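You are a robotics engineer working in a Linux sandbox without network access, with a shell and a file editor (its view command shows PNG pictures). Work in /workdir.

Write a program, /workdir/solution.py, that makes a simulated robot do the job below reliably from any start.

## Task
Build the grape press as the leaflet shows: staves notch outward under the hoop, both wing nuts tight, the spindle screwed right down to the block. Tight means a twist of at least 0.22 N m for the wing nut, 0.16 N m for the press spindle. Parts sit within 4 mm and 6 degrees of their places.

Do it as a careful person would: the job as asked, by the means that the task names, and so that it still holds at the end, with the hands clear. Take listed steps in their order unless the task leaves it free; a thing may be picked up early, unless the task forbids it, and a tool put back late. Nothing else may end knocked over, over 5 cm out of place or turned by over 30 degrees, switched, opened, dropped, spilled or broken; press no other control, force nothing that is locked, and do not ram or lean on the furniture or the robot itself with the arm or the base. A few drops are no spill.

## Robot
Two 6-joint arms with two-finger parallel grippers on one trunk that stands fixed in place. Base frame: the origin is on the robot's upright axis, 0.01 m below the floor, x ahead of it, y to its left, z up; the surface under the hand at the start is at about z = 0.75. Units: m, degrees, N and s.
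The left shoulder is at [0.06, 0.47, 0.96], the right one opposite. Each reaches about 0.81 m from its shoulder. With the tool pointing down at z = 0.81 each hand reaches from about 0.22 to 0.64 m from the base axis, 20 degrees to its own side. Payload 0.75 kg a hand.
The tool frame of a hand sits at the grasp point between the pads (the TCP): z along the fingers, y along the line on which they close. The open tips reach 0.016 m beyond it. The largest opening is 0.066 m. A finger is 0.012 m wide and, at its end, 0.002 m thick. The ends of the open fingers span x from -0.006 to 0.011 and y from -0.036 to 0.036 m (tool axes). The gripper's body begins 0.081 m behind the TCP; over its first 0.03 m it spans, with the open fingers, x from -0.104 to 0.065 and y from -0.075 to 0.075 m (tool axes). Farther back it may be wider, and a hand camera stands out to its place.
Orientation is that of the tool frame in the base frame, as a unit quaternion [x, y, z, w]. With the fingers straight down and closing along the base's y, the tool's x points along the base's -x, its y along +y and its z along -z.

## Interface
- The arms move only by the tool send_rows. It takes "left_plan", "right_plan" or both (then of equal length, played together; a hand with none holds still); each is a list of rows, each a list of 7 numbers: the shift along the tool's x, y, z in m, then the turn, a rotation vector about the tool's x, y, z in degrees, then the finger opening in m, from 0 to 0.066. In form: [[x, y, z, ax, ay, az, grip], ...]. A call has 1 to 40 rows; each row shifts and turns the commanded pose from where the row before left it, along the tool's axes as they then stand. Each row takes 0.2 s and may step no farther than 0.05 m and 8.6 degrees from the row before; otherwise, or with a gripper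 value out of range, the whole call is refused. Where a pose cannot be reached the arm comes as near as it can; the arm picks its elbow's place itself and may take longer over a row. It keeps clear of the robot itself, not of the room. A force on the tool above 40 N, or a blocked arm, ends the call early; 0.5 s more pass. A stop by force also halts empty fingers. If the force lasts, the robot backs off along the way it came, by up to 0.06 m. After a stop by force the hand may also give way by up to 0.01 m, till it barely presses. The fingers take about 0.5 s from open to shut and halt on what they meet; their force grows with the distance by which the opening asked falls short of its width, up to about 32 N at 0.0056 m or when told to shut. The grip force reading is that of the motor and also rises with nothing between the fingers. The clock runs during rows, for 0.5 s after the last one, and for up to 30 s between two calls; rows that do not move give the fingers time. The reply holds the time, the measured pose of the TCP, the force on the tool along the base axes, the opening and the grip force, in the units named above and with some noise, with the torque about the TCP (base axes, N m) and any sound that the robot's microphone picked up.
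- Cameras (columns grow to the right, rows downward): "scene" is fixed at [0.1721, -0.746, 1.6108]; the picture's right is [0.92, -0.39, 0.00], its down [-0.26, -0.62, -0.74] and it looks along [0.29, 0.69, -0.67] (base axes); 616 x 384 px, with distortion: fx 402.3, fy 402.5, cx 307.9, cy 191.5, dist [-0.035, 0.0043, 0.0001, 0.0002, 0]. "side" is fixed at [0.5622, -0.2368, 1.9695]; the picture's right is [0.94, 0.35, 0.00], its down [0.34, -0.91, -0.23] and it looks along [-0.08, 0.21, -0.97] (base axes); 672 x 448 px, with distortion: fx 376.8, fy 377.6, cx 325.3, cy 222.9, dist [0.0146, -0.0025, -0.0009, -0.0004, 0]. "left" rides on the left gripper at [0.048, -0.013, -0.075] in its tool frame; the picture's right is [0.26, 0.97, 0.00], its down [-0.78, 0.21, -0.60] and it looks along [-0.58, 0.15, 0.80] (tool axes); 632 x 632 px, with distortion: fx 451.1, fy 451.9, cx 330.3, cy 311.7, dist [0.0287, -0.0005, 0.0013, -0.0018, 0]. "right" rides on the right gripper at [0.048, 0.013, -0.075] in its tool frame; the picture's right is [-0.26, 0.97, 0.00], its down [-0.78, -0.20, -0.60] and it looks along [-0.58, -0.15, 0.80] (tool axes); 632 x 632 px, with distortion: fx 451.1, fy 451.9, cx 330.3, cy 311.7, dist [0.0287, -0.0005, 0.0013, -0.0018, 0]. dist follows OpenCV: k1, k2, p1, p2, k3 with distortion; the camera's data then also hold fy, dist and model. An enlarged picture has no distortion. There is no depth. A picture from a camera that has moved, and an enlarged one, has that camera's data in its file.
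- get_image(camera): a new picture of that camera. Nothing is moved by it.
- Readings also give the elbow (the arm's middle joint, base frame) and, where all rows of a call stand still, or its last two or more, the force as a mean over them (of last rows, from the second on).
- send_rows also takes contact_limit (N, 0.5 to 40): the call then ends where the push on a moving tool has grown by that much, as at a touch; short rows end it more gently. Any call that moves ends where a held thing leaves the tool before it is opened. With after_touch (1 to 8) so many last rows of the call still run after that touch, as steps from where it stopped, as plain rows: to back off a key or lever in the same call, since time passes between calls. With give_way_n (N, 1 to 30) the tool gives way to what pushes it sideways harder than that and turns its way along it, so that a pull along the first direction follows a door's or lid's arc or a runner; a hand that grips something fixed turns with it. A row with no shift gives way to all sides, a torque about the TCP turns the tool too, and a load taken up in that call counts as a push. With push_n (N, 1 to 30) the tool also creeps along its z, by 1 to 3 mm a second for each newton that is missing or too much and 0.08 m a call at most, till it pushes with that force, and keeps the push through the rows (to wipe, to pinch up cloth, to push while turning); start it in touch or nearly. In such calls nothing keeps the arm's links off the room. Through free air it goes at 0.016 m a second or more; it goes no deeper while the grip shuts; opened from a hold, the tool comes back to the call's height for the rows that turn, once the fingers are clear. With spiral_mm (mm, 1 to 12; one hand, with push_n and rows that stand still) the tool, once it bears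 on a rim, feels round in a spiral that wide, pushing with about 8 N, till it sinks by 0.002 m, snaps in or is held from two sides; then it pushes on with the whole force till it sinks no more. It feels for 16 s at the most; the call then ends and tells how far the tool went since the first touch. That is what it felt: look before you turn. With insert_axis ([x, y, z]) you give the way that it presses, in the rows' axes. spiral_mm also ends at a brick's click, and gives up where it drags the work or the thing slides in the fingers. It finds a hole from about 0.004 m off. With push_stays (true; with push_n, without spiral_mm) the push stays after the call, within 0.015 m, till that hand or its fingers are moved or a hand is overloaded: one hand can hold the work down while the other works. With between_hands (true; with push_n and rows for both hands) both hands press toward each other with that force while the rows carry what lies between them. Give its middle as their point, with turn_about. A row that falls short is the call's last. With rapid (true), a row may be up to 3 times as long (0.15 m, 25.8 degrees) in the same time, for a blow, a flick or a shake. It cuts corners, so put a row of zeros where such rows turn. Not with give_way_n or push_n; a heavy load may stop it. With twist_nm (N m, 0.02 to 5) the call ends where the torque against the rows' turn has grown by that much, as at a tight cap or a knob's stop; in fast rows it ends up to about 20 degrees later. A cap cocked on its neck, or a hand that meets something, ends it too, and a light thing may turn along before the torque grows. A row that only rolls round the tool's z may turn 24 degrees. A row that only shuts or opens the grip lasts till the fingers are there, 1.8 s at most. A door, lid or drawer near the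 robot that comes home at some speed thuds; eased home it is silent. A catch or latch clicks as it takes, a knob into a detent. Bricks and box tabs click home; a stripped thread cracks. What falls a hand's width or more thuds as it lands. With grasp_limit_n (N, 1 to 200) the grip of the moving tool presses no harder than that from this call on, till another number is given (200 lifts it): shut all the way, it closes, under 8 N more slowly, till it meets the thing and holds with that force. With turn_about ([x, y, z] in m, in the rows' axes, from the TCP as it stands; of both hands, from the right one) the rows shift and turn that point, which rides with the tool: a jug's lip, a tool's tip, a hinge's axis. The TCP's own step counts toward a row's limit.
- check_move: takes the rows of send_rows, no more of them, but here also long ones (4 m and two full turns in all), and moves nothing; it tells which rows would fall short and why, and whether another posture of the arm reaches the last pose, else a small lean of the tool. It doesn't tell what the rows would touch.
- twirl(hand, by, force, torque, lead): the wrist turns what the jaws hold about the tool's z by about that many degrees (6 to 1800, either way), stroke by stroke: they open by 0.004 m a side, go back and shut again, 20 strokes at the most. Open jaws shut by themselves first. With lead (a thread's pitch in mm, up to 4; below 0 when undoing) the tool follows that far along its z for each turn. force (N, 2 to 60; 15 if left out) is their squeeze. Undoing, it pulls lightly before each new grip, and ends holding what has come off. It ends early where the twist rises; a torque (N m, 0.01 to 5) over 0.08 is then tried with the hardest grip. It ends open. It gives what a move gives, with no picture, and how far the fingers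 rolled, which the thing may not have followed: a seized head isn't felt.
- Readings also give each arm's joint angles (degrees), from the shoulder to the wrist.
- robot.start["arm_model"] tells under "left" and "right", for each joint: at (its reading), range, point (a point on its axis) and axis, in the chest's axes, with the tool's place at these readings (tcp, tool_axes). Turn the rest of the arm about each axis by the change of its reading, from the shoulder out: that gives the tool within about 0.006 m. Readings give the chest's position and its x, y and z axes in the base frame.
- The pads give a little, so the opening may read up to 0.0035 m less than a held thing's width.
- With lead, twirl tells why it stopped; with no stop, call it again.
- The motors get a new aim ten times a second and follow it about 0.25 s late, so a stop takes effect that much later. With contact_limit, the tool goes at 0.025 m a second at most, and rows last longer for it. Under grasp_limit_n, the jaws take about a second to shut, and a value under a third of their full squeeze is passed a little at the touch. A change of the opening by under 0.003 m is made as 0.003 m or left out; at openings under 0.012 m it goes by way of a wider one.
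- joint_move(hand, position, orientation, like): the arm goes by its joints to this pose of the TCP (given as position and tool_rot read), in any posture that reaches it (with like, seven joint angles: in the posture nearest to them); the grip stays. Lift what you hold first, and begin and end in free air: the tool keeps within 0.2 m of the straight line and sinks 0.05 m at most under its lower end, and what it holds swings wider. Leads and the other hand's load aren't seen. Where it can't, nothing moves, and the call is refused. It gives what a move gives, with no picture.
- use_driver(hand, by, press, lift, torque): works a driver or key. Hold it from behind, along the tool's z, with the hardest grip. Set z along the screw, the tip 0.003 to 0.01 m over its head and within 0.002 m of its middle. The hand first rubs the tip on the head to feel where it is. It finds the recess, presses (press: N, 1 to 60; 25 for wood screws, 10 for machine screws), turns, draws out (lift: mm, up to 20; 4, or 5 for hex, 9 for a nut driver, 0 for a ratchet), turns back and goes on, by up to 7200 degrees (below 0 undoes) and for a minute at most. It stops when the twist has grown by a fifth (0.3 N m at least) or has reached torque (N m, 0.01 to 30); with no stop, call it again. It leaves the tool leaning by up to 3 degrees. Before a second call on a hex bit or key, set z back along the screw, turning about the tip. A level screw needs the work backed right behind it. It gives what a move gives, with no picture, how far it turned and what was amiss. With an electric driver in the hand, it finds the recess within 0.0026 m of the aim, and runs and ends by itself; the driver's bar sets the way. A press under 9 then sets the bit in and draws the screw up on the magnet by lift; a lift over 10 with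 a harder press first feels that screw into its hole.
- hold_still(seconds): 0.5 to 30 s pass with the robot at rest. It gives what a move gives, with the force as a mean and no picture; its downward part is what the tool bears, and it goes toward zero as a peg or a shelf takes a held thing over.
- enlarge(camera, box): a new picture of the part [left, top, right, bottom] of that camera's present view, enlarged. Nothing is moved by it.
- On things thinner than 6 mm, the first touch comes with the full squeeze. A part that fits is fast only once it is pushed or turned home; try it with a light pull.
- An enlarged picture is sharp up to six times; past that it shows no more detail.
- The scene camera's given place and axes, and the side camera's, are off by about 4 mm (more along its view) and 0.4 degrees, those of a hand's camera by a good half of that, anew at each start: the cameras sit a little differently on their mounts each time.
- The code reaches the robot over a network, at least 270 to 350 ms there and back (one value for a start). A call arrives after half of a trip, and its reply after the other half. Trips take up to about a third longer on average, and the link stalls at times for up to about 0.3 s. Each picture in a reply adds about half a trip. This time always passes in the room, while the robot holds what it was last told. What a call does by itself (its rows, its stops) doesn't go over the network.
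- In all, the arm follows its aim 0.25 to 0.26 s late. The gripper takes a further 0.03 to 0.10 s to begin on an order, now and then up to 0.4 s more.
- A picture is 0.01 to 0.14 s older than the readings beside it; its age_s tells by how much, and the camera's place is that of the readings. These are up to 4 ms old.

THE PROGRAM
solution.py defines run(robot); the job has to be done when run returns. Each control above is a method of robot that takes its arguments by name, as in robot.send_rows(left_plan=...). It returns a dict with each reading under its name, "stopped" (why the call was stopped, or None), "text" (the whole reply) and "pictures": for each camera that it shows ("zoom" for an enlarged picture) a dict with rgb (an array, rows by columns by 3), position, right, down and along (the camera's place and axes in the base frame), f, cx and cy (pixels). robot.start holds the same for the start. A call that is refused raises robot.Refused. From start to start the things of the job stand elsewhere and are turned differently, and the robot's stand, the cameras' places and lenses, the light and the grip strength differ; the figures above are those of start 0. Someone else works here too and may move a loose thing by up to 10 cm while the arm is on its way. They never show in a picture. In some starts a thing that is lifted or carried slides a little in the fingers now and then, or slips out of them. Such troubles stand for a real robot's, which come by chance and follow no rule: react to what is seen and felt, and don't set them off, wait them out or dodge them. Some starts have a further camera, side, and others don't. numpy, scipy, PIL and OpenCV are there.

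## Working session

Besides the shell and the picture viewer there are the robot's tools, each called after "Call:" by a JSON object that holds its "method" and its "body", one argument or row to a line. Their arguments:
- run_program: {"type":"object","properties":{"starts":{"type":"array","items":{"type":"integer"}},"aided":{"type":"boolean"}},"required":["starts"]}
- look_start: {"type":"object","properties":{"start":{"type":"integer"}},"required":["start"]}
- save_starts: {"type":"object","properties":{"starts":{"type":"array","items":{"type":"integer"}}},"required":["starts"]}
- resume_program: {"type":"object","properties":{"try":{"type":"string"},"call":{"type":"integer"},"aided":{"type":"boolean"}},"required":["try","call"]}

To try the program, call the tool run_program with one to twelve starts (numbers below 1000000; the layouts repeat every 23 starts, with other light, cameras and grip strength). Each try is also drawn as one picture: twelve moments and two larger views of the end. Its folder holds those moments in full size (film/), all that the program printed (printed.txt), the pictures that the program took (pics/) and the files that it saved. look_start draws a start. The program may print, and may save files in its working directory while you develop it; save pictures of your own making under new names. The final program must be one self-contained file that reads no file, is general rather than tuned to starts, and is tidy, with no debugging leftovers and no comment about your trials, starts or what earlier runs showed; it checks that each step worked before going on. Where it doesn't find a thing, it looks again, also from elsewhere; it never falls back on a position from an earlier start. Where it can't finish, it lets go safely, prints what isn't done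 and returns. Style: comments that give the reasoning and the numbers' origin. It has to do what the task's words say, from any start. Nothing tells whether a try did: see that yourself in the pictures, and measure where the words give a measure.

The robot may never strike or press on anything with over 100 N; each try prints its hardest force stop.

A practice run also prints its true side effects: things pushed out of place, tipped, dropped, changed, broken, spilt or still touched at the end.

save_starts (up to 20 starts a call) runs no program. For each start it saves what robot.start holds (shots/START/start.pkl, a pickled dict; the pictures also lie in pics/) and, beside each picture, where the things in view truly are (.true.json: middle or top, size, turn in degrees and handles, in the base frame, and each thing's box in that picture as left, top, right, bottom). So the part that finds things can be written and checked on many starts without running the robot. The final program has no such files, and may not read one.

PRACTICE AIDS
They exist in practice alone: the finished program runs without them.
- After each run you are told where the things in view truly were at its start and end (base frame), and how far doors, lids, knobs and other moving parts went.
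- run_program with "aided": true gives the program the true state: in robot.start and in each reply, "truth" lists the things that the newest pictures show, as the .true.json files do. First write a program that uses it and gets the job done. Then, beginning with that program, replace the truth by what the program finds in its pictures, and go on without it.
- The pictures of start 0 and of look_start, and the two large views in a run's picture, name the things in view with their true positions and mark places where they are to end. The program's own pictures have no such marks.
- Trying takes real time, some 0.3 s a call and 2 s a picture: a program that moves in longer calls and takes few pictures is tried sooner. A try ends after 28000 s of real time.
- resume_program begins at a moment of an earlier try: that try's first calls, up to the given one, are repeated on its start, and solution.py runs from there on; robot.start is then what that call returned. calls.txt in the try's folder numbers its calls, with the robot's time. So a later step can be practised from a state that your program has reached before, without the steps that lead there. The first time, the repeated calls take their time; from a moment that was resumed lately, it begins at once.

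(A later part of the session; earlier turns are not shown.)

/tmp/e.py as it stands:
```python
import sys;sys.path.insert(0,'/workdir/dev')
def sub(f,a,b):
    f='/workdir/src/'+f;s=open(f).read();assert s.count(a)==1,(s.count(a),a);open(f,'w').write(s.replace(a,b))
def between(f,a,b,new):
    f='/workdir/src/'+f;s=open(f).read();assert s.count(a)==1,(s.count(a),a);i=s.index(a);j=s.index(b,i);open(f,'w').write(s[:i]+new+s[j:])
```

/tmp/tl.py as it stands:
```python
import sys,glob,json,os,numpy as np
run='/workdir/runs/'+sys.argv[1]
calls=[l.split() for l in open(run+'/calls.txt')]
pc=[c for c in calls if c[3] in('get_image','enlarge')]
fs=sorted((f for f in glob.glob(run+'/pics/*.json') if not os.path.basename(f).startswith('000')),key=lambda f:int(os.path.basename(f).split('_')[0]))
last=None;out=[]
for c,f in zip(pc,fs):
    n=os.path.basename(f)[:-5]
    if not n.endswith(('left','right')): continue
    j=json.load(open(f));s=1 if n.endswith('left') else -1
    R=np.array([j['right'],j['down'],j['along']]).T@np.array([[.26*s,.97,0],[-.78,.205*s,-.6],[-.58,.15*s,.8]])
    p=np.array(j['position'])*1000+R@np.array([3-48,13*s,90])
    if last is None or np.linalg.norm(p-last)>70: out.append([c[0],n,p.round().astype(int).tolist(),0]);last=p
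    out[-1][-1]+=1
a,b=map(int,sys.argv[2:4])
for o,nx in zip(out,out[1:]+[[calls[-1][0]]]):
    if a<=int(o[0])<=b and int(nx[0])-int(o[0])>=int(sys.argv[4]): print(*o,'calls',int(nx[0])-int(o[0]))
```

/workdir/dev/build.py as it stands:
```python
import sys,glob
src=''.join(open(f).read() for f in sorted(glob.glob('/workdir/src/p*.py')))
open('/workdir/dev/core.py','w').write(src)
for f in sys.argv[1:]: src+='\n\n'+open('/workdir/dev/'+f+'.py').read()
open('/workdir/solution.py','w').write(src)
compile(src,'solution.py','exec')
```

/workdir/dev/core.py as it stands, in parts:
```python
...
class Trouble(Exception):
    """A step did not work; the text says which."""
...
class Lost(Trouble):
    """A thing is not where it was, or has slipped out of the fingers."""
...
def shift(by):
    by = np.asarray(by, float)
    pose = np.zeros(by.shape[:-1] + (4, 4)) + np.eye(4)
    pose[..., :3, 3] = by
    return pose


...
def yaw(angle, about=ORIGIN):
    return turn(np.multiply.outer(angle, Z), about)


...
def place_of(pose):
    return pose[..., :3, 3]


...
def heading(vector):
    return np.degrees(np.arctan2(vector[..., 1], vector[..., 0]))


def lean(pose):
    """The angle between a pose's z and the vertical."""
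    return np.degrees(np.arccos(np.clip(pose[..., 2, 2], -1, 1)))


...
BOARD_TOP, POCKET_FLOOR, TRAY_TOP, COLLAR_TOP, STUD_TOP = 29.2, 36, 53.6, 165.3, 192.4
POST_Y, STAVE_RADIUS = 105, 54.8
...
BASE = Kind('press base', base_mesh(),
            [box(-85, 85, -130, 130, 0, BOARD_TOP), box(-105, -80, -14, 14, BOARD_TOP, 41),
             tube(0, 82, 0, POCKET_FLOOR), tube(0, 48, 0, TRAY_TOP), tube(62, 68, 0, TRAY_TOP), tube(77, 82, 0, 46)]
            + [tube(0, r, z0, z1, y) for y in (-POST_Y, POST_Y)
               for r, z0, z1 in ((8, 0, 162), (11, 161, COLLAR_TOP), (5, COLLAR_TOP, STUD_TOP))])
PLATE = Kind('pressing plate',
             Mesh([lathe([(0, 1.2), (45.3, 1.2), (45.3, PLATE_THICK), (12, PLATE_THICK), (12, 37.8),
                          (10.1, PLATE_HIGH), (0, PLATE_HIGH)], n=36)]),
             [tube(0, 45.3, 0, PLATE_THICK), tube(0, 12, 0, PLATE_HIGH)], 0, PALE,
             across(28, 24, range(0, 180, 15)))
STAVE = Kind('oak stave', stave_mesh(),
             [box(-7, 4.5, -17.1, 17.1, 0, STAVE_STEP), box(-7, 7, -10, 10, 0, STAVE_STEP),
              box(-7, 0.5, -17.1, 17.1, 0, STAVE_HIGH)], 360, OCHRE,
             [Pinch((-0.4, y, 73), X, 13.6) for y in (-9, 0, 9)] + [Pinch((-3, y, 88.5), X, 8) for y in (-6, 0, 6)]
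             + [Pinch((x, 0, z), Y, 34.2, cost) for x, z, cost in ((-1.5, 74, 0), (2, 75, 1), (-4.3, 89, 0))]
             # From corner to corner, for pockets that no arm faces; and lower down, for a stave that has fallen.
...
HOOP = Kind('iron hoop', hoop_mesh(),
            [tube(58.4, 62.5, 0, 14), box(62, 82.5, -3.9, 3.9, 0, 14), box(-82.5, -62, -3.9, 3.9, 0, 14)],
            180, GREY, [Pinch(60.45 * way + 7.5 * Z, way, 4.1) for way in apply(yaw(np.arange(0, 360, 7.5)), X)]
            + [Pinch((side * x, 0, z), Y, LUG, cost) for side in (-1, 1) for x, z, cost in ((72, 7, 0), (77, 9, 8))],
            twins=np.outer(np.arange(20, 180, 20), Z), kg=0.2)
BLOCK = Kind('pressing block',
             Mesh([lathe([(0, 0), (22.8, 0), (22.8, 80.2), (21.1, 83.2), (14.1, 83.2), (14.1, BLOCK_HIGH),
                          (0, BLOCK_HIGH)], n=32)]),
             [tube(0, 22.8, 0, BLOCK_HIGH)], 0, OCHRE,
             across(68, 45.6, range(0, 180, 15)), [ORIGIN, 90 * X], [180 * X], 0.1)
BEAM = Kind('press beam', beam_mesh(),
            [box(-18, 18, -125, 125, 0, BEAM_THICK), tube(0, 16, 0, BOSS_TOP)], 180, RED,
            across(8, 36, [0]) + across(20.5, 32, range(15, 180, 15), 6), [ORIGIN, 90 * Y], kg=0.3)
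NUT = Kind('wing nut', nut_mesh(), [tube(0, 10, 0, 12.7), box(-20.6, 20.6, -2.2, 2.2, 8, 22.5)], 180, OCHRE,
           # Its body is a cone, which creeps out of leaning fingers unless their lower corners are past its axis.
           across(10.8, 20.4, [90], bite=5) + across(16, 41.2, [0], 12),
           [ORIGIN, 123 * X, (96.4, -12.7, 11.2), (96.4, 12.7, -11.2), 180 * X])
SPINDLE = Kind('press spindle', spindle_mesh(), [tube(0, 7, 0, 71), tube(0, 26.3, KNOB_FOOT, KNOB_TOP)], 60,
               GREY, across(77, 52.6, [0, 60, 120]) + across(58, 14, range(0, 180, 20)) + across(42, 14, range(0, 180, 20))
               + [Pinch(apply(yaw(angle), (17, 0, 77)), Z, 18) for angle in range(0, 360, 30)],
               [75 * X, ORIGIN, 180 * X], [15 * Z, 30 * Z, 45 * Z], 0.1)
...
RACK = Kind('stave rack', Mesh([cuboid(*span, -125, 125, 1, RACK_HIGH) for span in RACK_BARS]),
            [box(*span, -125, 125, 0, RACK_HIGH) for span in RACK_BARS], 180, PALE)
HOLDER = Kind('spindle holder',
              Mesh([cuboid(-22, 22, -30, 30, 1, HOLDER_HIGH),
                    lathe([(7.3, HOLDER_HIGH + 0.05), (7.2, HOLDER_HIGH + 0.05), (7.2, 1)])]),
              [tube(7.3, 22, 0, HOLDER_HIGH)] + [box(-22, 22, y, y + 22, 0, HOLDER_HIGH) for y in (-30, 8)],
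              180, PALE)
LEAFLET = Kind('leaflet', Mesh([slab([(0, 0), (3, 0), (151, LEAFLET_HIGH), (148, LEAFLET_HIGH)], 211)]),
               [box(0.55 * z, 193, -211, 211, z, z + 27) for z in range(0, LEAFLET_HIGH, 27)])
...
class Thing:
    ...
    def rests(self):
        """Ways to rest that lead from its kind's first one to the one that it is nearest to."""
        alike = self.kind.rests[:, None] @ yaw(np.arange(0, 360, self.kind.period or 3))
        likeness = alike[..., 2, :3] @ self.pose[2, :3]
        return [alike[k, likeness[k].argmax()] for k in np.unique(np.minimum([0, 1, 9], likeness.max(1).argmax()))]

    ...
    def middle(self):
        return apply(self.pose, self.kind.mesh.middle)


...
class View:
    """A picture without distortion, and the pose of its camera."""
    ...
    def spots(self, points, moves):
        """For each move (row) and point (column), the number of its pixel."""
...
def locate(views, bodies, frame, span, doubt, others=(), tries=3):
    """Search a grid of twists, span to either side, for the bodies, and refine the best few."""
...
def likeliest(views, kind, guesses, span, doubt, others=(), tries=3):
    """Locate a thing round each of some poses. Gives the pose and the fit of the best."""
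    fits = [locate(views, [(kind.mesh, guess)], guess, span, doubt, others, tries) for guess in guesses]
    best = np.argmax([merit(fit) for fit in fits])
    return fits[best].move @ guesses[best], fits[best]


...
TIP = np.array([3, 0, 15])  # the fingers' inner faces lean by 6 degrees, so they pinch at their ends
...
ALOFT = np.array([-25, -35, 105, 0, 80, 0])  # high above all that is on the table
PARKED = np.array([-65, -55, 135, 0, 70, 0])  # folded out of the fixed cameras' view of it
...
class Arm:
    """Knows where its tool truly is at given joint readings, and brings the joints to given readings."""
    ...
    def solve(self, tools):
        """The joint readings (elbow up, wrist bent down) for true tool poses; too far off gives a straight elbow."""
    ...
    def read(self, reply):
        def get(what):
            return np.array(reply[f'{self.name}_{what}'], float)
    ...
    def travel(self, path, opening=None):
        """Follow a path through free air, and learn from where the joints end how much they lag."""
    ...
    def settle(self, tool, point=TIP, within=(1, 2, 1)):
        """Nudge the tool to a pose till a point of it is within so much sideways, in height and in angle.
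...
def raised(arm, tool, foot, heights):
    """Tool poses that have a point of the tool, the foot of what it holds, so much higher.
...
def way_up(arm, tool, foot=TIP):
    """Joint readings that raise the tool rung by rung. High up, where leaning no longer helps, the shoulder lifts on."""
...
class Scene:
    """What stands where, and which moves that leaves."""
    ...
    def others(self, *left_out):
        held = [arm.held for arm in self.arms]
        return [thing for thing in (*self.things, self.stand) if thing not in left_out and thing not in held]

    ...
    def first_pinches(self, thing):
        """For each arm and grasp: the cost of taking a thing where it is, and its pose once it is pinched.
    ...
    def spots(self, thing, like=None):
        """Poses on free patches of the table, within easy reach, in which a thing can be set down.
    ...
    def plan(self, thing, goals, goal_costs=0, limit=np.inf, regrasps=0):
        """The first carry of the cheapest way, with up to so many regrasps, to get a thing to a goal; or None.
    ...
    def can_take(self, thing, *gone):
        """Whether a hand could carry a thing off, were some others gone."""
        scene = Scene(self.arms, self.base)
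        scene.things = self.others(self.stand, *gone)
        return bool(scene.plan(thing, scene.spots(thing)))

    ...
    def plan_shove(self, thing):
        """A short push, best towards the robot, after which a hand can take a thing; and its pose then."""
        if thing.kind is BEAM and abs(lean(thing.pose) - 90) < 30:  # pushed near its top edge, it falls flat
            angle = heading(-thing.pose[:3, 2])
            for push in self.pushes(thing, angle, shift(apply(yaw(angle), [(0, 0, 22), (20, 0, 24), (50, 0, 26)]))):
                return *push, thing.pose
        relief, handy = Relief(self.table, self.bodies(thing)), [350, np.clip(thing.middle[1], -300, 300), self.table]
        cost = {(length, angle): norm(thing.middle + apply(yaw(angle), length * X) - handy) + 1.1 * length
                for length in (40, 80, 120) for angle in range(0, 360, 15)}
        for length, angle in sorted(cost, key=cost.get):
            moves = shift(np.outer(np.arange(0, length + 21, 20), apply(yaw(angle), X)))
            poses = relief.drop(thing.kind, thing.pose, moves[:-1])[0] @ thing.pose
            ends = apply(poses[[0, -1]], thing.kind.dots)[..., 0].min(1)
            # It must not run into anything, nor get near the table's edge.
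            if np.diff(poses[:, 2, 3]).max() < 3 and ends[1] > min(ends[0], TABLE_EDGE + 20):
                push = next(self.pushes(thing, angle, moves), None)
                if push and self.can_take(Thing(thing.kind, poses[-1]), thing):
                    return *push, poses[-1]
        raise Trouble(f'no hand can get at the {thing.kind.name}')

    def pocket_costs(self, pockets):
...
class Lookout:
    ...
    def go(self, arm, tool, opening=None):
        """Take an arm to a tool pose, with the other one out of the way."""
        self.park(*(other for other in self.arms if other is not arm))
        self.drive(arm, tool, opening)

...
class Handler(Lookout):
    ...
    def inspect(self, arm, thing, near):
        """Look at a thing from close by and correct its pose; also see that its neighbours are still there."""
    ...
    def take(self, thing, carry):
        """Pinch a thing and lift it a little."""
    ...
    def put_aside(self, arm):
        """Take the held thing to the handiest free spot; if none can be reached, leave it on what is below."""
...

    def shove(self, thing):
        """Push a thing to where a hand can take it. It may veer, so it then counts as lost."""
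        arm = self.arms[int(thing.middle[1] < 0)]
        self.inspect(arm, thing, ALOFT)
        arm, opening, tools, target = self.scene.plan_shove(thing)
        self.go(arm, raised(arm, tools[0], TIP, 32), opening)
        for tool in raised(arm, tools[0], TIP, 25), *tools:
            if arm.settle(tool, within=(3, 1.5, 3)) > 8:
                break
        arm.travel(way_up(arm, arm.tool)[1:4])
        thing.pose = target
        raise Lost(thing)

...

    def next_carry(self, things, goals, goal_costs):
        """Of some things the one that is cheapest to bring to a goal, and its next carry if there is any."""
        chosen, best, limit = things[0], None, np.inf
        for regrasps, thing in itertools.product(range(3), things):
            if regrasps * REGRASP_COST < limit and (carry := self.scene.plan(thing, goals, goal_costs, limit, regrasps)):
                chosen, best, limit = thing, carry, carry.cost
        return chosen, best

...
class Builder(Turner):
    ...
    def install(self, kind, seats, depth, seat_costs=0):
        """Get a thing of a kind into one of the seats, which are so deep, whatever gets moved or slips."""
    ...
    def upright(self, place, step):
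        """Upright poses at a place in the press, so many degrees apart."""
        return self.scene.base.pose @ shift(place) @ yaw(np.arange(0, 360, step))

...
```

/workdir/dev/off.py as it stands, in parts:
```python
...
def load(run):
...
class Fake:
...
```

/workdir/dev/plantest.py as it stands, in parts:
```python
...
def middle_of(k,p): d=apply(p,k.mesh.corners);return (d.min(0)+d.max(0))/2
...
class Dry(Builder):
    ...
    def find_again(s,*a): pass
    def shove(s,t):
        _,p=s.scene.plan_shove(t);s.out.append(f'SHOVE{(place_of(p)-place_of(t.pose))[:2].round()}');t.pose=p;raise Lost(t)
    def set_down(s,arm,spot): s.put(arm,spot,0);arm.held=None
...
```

View /tmp/m.png

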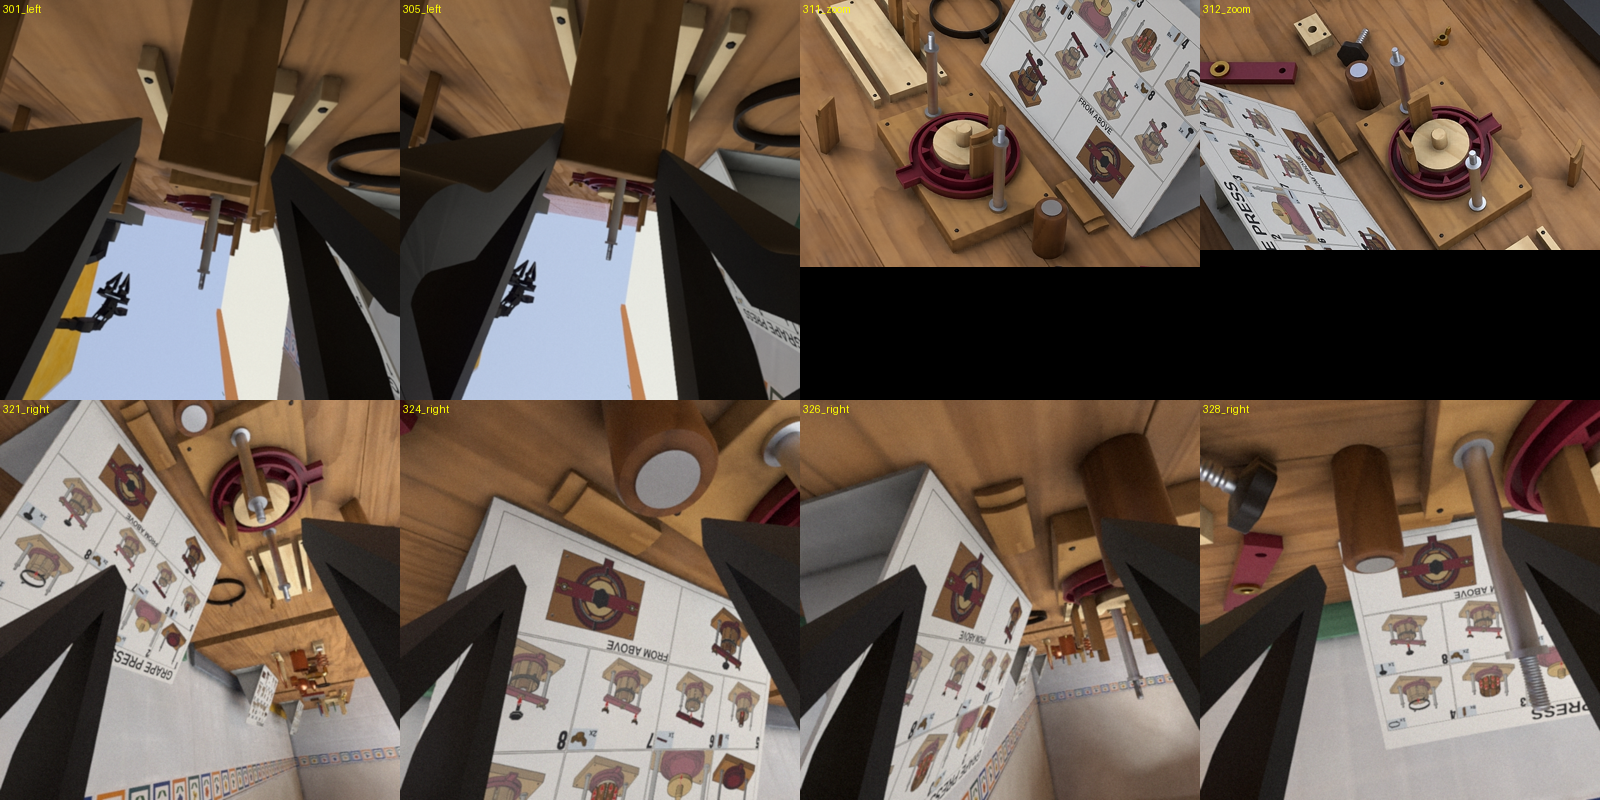

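```bash
cd /workdir; cat > dev/s326.py <<'E'
from plantest import *
import json
st=pickle.load(open('/workdir/shots/0/start.pkl','rb'))
def mk(leaf=(152,-5,0)):
    arms=[Arm(Fake(st),h) for h in('left','right')]
    for a in arms: a.joints=PARKED+0.
    T=744.5;P=shift([497,3,T])@yaw(-3.5)
    sc=Scene(arms,Thing(BASE,P))
    def at(k,x,y,a,rest=0):
        p=yaw(a)@k.rests[rest];p=shift(np.r_[x,y,T]-middle_of(k,p)*[1,1,0])@p;t=Thing(k,p);sc.things.append(t);return t
    sc.things+=[Thing(RACK,P@shift([0,310,0])),Thing(HOLDER,P@shift([55,-345,0]))]
    pk=P@shift(POCKET_FLOOR*Z)@yaw(np.arange(0,360,45))@shift(STAVE_RADIUS*X)
    sc.things+=[Thing(STAVE,pk[k],pk[k]) for k in(0,6)]+[Thing(PLATE,P@shift(TRAY_TOP*Z),P)]
    blk=at(BLOCK,529,-178,0);beam=at(BEAM,702,-369,53);sp=at(SPINDLE,484,-275,130);at(NUT,357,-203,14);at(NUT,457,-418,0);at(HOOP,681,320,86)
    lf=Thing(LEAFLET,P@shift([leaf[0],leaf[1],0])@yaw(leaf[2]));sc.things.append(lf)
    s=at(STAVE,610,-143,91,1)
    return sc,s,blk,beam,sp,lf
if __name__=='__main__':
    # where is the leaflet?
    sc,s,blk,beam,sp,lf=mk()
    print('stave axes',s.pose.round(2))
    from PIL import Image
    vs=[]
    for n in('311_zoom','312_zoom'):
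        j=json.load(open(f'/workdir/runs/075_start326/pics/{n}.json'));j['rgb']=np.array(Image.open(f'/workdir/runs/075_start326/pics/{n}.png').convert('RGB'));j.setdefault('f',j.get('fx'))
        v=View(j);M=sc.base.pose@shift(80*Z);f=locate([v],[sc.base.body],M,[20,20,0,0,0,3],[15,15,15,.6,.6,2]);v.pose=inv(f.move)@v.pose;vs.append(v);print(f.support)
    g=sc.base.pose@shift([(x,y,0) for x in(150,230) for y in range(-160,161,80)])
    pose,fit=likeliest(vs,LEAFLET,g,[40,40,0,0,0,10],[50,50,1,.1,.1,10],[sc.base.body],2)
    rel=inv(sc.base.pose)@pose;print('leaflet',place_of(rel).round(),heading(rel[:3,0]),fit.support);lf.pose=pose
    for name,gone in(('none',()),('block',(blk,)),('block+beam+spindle',(blk,beam,sp)),('all+leaflet',(blk,beam,sp,lf))):
        t=time.time();print(name,'take',sc.can_take(s,*gone),round(time.time()-t),flush=True)
    c,_=sc.first_pinches(s);print('finite first pinches',np.isfinite(c).sum(1))
    for name,gone in(('none',()),('block',(blk,)),('block+beam+spindle',(blk,beam,sp))):
        s2=Scene(sc.arms,sc.base);s2.things=sc.others(sc.stand,*gone);t=time.time()
        try: a,o,tools,p=s2.plan_shove(s);print(name,'shove',a.name,o,(place_of(p)-place_of(s.pose)).round(),a.solve(tools[0]).round(),round(time.time()-t),flush=True)
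        except Trouble as e: print(name,e,round(time.time()-t),flush=True)
E
timeout 170 dev/py s326.py
```

```text
stave axes [[ -0.    -1.     0.02 609.16]
 [  0.    -0.02  -1.   -95.01]
 [  1.     0.     0.   751.5 ]
 [  0.     0.     0.     1.  ]]
0.6610038
0.724423
leaflet [143. -13.   4.] 3.073402658820295 0.80664235
none take False 2
block take False 1
block+beam+spindle take False 1
all+leaflet take True 1
finite first pinches [  0 103]
none no hand can get at the oak stave 14
block shove right 0 [  0. -80.   0.] [34. 62. 49.  9. 39. 14.] 14
block+beam+spindle shove right 0 [  0. -80.   0.] [34. 62. 49.  9. 39. 14.] 14
```

```bash
cd /workdir; python3 - <<'E'
exec(open('/tmp/e.py').read())
between('p6_job.py','    def shove(self, thing):','    def next_carry(','''    def shove(self, thing, arm, opening, tools, target):
        """Push a thing to where a hand can take it. It may veer, so it then counts as lost."""
        self.go(arm, raised(arm, tools[0], TIP, 32), opening)
        for tool in raised(arm, tools[0], TIP, 25), *tools:
            if arm.settle(tool, within=(3, 1.5, 3)) > 8:
                break
        arm.travel(way_up(arm, arm.tool)[1:4])
        thing.pose = target
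        raise Lost(thing)

    def move_off(self, thing):
        carry = self.scene.plan(thing, self.scene.spots(thing))
        self.inspect(carry.arm, thing, carry.arm.solve(carry.start @ carry.grasp))
        thing.seat = None
        self.take(thing, carry)
        self.put_aside(carry.arm)

    def make_way(self, thing, goal):
        """No hand can take a thing to a goal: move a neighbour of either off if that helps, or else the thing itself."""
        scene = self.scene
        stuck = Thing(thing.kind, goal) if scene.can_take(thing) else thing
        apart = {other: norm(other.middle - stuck.middle) - other.kind.mesh.radius for other in scene.others(thing)
                 if other.kind.pinches and (other.seat is None or other.kind is thing.kind is STAVE)}
        near = [other for other in sorted(apart, key=apart.get) if apart[other] < 90 and scene.can_take(other)]
        if near and scene.can_take(stuck, *near):
            return self.move_off(next((other for other in near if scene.can_take(stuck, other)), near[0]))
        if stuck is not thing and lean(thing.pose) < 5:  # it is upright and can be taken, so a push would gain nothing
            raise Trouble(f'no hand reaches the place of the {thing.kind.name}')
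        self.inspect(self.arms[int(thing.middle[1] < 0)], thing, ALOFT)
        if push := scene.plan_shove(thing):
            self.shove(thing, *push)
        elif near and stuck is thing:  # a push needs room, too
            self.move_off(near[0])
        else:
            raise Trouble(f'no hand can get at the {thing.kind.name}')

''')
sub('p4_plan.py','''                    return *push, poses[-1]
        raise Trouble(f'no hand can get at the {thing.kind.name}')
''','''                    return *push, poses[-1]
        return None
''')
sub('p4_plan.py','after which a hand can take a thing; and its pose then."""','after which a hand can take a thing, and its pose then; or None."""')
s=open('/workdir/dev/plantest.py').read()
s=s.replace("def shove(s,t):\n        _,p=s.scene.plan_shove(t);","def shove(s,t,a,o,tools,p):\n        ")
open('/workdir/dev/plantest.py','w').write(s)
E
python3 dev/build.py; cp solution.py dev/final_v5.py; grep -n "shove" solution.py; grep -c move_off dev/core.py
cat > dev/s326b.py <<'E'
from s326 import *
j=Dry(4,0);sc,s,blk,beam,sp,lf=mk((143,-13,3));j.scene=sc;j.arms=sc.arms
T=sc.table
for x,y,a in((393,490,-125),(264,288,-38),(344,152,119),(558,343,177),(554,278,177)): sc.things.append(Thing(STAVE,shift([x,y,T])@yaw(a)))
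seed=int(sys.argv[1]);rng=np.random.default_rng(seed)
if seed:
    for a in j.arms: a.faults[:12]=rng.normal(size=12)*[1,1,1,.1,.1,.2,.4,.5,.5,2,2,2]
pk=j.upright(POCKET_FLOOR*Z,45)@shift(STAVE_RADIUS*X);t=time.time()
try: j.install(STAVE,pk,17,np.array([np.inf,5,5,5,5,5,np.inf,0]))
except Trouble as e: print(e)
print(seed,j.out,'block at',place_of(blk.pose).round(),round(time.time()-t))
E
(timeout 100 dev/py s326b.py 0 & timeout 100 dev/py s326b.py 1; wait)
```

```text
1406:    def plan_shove(self, thing):
1889:        Were the other joints to go on too, they would shove a thing that is held up sideways.
1971:    def shove(self, thing, arm, opening, tools, target):
2000:        if push := scene.plan_shove(thing):
2001:            self.shove(thing, *push)
3
1 ['blR46', 'SHOVE[  0. -80.]', 'stL34=4'] block at [ 530. -477.  744.] 46
0 ['blR46', 'SHOVE[  0. -80.]', 'stL34=4'] block at [ 530. -477.  744.] 46
```

Call:
{"method": "run_program", "body": {
  "starts": [326,329]
}}

```text
start 326: the program ran to its end; ended at 2581 s after 1188 calls; force stops 0; side effects: none; picture: runs/076_start326/film.png
truly, at the start (base frame, m): oak stave middle [0.393, 0.49, 0.792], turned -125.0 degrees; oak stave middle [0.264, 0.288, 0.792], turned -38.0 degrees; oak stave middle [0.394, 0.267, 0.792], turned 4.0 degrees; oak stave middle [0.344, 0.152, 0.792], turned 119.0 degrees; oak stave middle [0.515, 0.506, 0.792], turned -103.0 degrees; oak stave middle [0.558, 0.343, 0.792], turned 177.0 degrees; oak stave middle [0.554, 0.278, 0.792], turned 177.0 degrees; oak stave middle [0.589, 0.186, 0.792], turned -74.0 degrees; iron hoop middle [0.681, 0.32, 0.751], turned -4.0 degrees; pressing plate middle [0.356, -0.467, 0.765], turned 170.0 degrees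; pressing block middle [0.529, -0.178, 0.787], turned -175.0 degrees; press beam middle [0.702, -0.369, 0.755], turned -37.0 degrees; wing nut middle [0.357, -0.203, 0.756], turned 14.0 degrees; wing nut middle [0.457, -0.418, 0.756], turned -139.0 degrees; press spindle middle [0.484, -0.275, 0.762], turned -138.0 degrees
truly, at the end (base frame, m): oak stave middle [0.461, 0.042, 0.828], turned 132.0 degrees; oak stave middle [0.537, 0.04, 0.828], turned 44.0 degrees; oak stave middle [0.534, -0.037, 0.828], turned -48.0 degrees; oak stave middle [0.5, 0.058, 0.828], turned 88.0 degrees; oak stave middle [0.443, 0.005, 0.828], turned 177.0 degrees; oak stave middle [0.494, -0.052, 0.828], turned -93.0 degrees; oak stave middle [0.457, -0.033, 0.828], turned -138.0 degrees; oak stave middle [0.552, 0.0, 0.828], turned -3.0 degrees; iron hoop middle [0.499, 0.001, 0.869], turned 87.0 degrees; pressing plate middle [0.498, 0.004, 0.819], turned 108.0 degrees; pressing block middle [0.498, 0.004, 0.853], turned 157.0 degrees; press beam middle [0.498, 0.004, 0.92], turned 87.0 degrees; wing nut middle [0.492, -0.102, 0.937], turned 75.0 degrees; wing nut middle [0.502, 0.108, 0.937], turned -19.0 degrees; press spindle middle [0.498, 0.004, 0.937], turned -93.0 degrees
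The press is built.

start 329: the program ran to its end; ended at 2823 s after 1265 calls; force stops 0; side effects: none; picture: runs/076_start329/film.png
truly, at the start (base frame, m): oak stave middle [0.452, 0.487, 0.789], turned 104.0 degrees; oak stave middle [0.49, 0.352, 0.789], turned 179.0 degrees; oak stave middle [0.49, 0.287, 0.789], turned 179.0 degrees; oak stave middle [0.489, 0.234, 0.789], turned -179.0 degrees; oak stave middle [0.686, 0.447, 0.789], turned 121.0 degrees; oak stave middle [0.58, 0.351, 0.789], turned 179.0 degrees; oak stave middle [0.58, 0.286, 0.789], turned 179.0 degrees; oak stave middle [0.687, 0.113, 0.789], turned -120.0 degrees; iron hoop middle [0.714, 0.331, 0.749], turned 102.0 degrees; pressing plate middle [0.314, -0.241, 0.762], turned -77.0 degrees; pressing block middle [0.507, -0.231, 0.784], turned 133.0 degrees; press beam middle [0.647, -0.303, 0.753], turned -86.0 degrees; wing nut middle [0.403, -0.327, 0.753], turned -109.0 degrees; wing nut middle [0.418, -0.442, 0.753], turned -54.0 degrees; press spindle middle [0.539, -0.342, 0.759], turned 134.0 degrees; copper coil middle [0.488, 1.059, 0.803], turned -91.0 degrees
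truly, at the end (base frame, m): oak stave middle [0.586, 0.008, 0.825], turned -1.0 degrees; oak stave middle [0.571, 0.047, 0.825], turned 45.0 degrees; oak stave middle [0.57, -0.03, 0.825], turned -46.0 degrees; oak stave middle [0.493, -0.03, 0.825], turned -135.0 degrees; oak stave middle [0.532, 0.064, 0.825], turned 90.0 degrees; oak stave middle [0.531, -0.046, 0.825], turned -91.0 degrees; oak stave middle [0.493, 0.048, 0.825], turned 135.0 degrees; oak stave middle [0.479, 0.009, 0.826], turned 179.0 degrees; iron hoop middle [0.533, 0.008, 0.866], turned 90.0 degrees; pressing plate middle [0.532, 0.01, 0.816], turned 178.0 degrees; pressing block middle [0.532, 0.011, 0.85], turned 59.0 degrees; press beam middle [0.532, 0.009, 0.918], turned -91.0 degrees; wing nut middle [0.53, -0.096, 0.934], turned -117.0 degrees; wing nut middle [0.533, 0.114, 0.934], turned 171.0 degrees; press spindle middle [0.532, 0.009, 0.935], turned -102.0 degrees
The press is built.
```

```bash
cd /workdir; python3 /tmp/tl.py 076_start326 100 720 5; cmp solution.py dev/final_v5.py && cmp solution.py runs/076_start329/solution.py && echo final-is-what-ran; grep -nE "open\(|pickle|imwrite|\.save|truth|print\(" solution.py
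```

```text
104 127_right [348, -510, 810] 4 calls 14
118 143_right [493, 5, 839] 5 calls 38
156 184_left [568, 220, 830] 4 calls 18
174 204_left [548, -4, 921] 4 calls 26
200 232_left [353, 247, 837] 4 calls 16
216 249_left [531, -37, 969] 2 calls 19
235 269_left [528, -38, 868] 2 calls 10
245 280_left [282, 317, 846] 4 calls 14
259 294_left [533, 40, 970] 2 calls 19
278 314_left [538, 36, 867] 2 calls 10
288 325_left [373, 458, 842] 4 calls 14
302 340_left [464, 38, 915] 4 calls 21
323 362_left [313, 125, 842] 4 calls 13
336 376_left [506, 54, 975] 2 calls 18
354 394_left [510, 51, 870] 2 calls 10
364 405_left [543, 381, 836] 4 calls 16
380 422_left [485, -55, 976] 2 calls 18
398 440_left [486, -58, 874] 2 calls 10
408 451_left [544, 319, 834] 4 calls 13
421 464_left [457, -35, 957] 1 calls 5
426 470_left [456, -36, 885] 3 calls 16
442 486_left [504, 461, 835] 4 calls 15
457 502_left [445, 1, 963] 2 calls 11
468 513_left [445, 0, 859] 2 calls 10
478 524_left [617, 391, 839] 1 calls 5
483 529_left [632, 277, 774] 3 calls 10
493 539_left [401, 512, 772] 2 calls 8
501 547_left [341, 388, 846] 1 calls 5
506 553_left [321, 413, 781] 3 calls 9
515 562_left [425, 3, 897] 3 calls 27
542 590_right [544, -220, 823] 4 calls 14
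556 605_right [494, 6, 923] 4 calls 37
593 643_right [593, -278, 934] 1 calls 5
598 648_right [701, -368, 776] 3 calls 11
609 659_right [499, 3, 959] 3 calls 21
630 681_right [442, -446, 788] 2 calls 8
646 697_right [327, -211, 783] 4 calls 13
659 711_right [493, -97, 952] 22 calls 143
final-is-what-ran
2305:            print(f'Stopped: {trouble}. Not done: {", ".join(name for name, _ in steps[number:])}.')
2308:        print('The press is built.')
2312:        print(f'The hands are not clear: {trouble}.')
```

View /workdir/runs/076_start329/film.png

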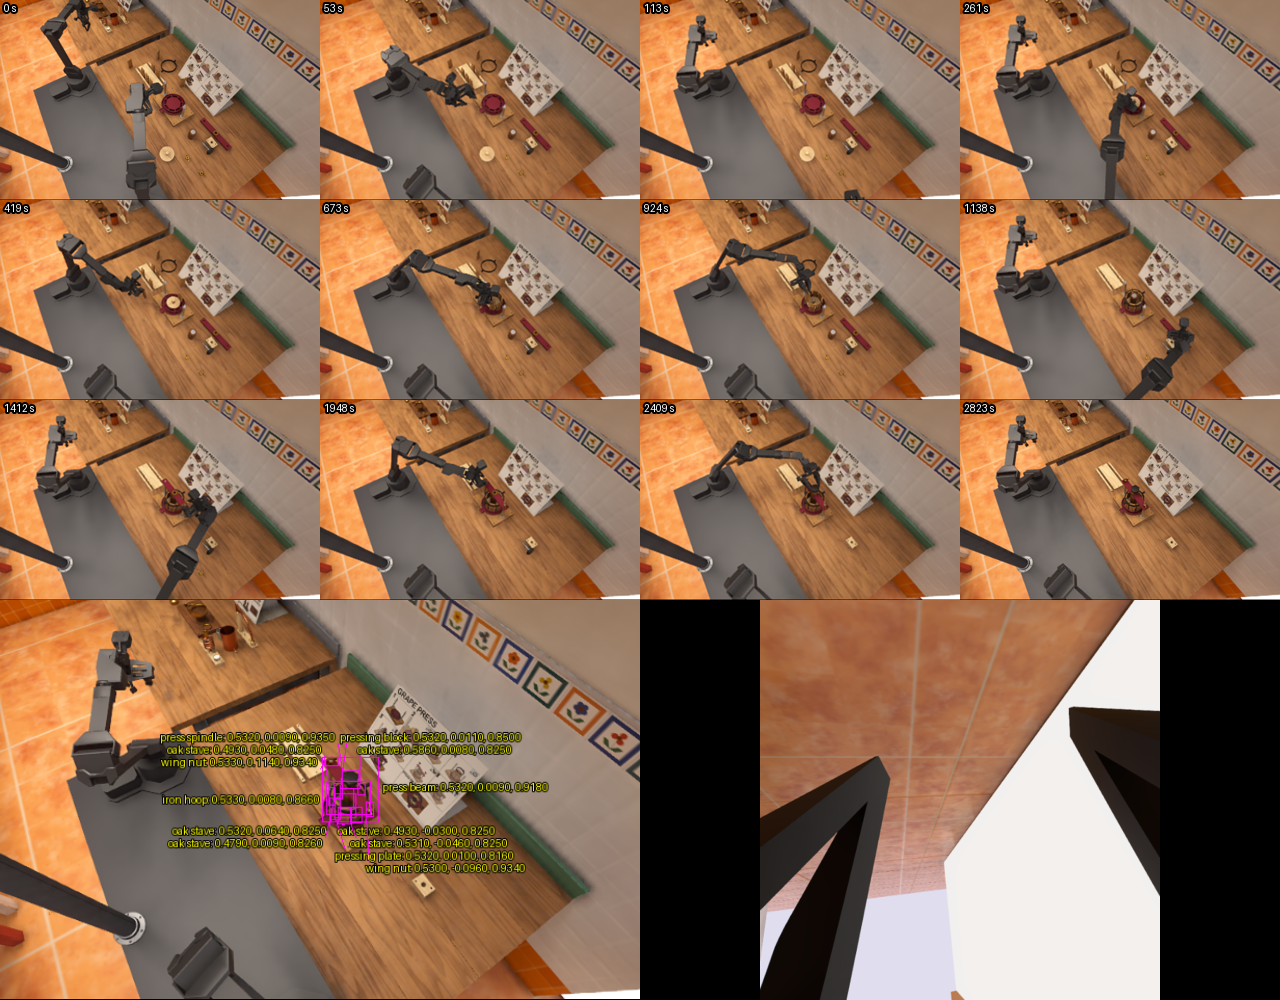

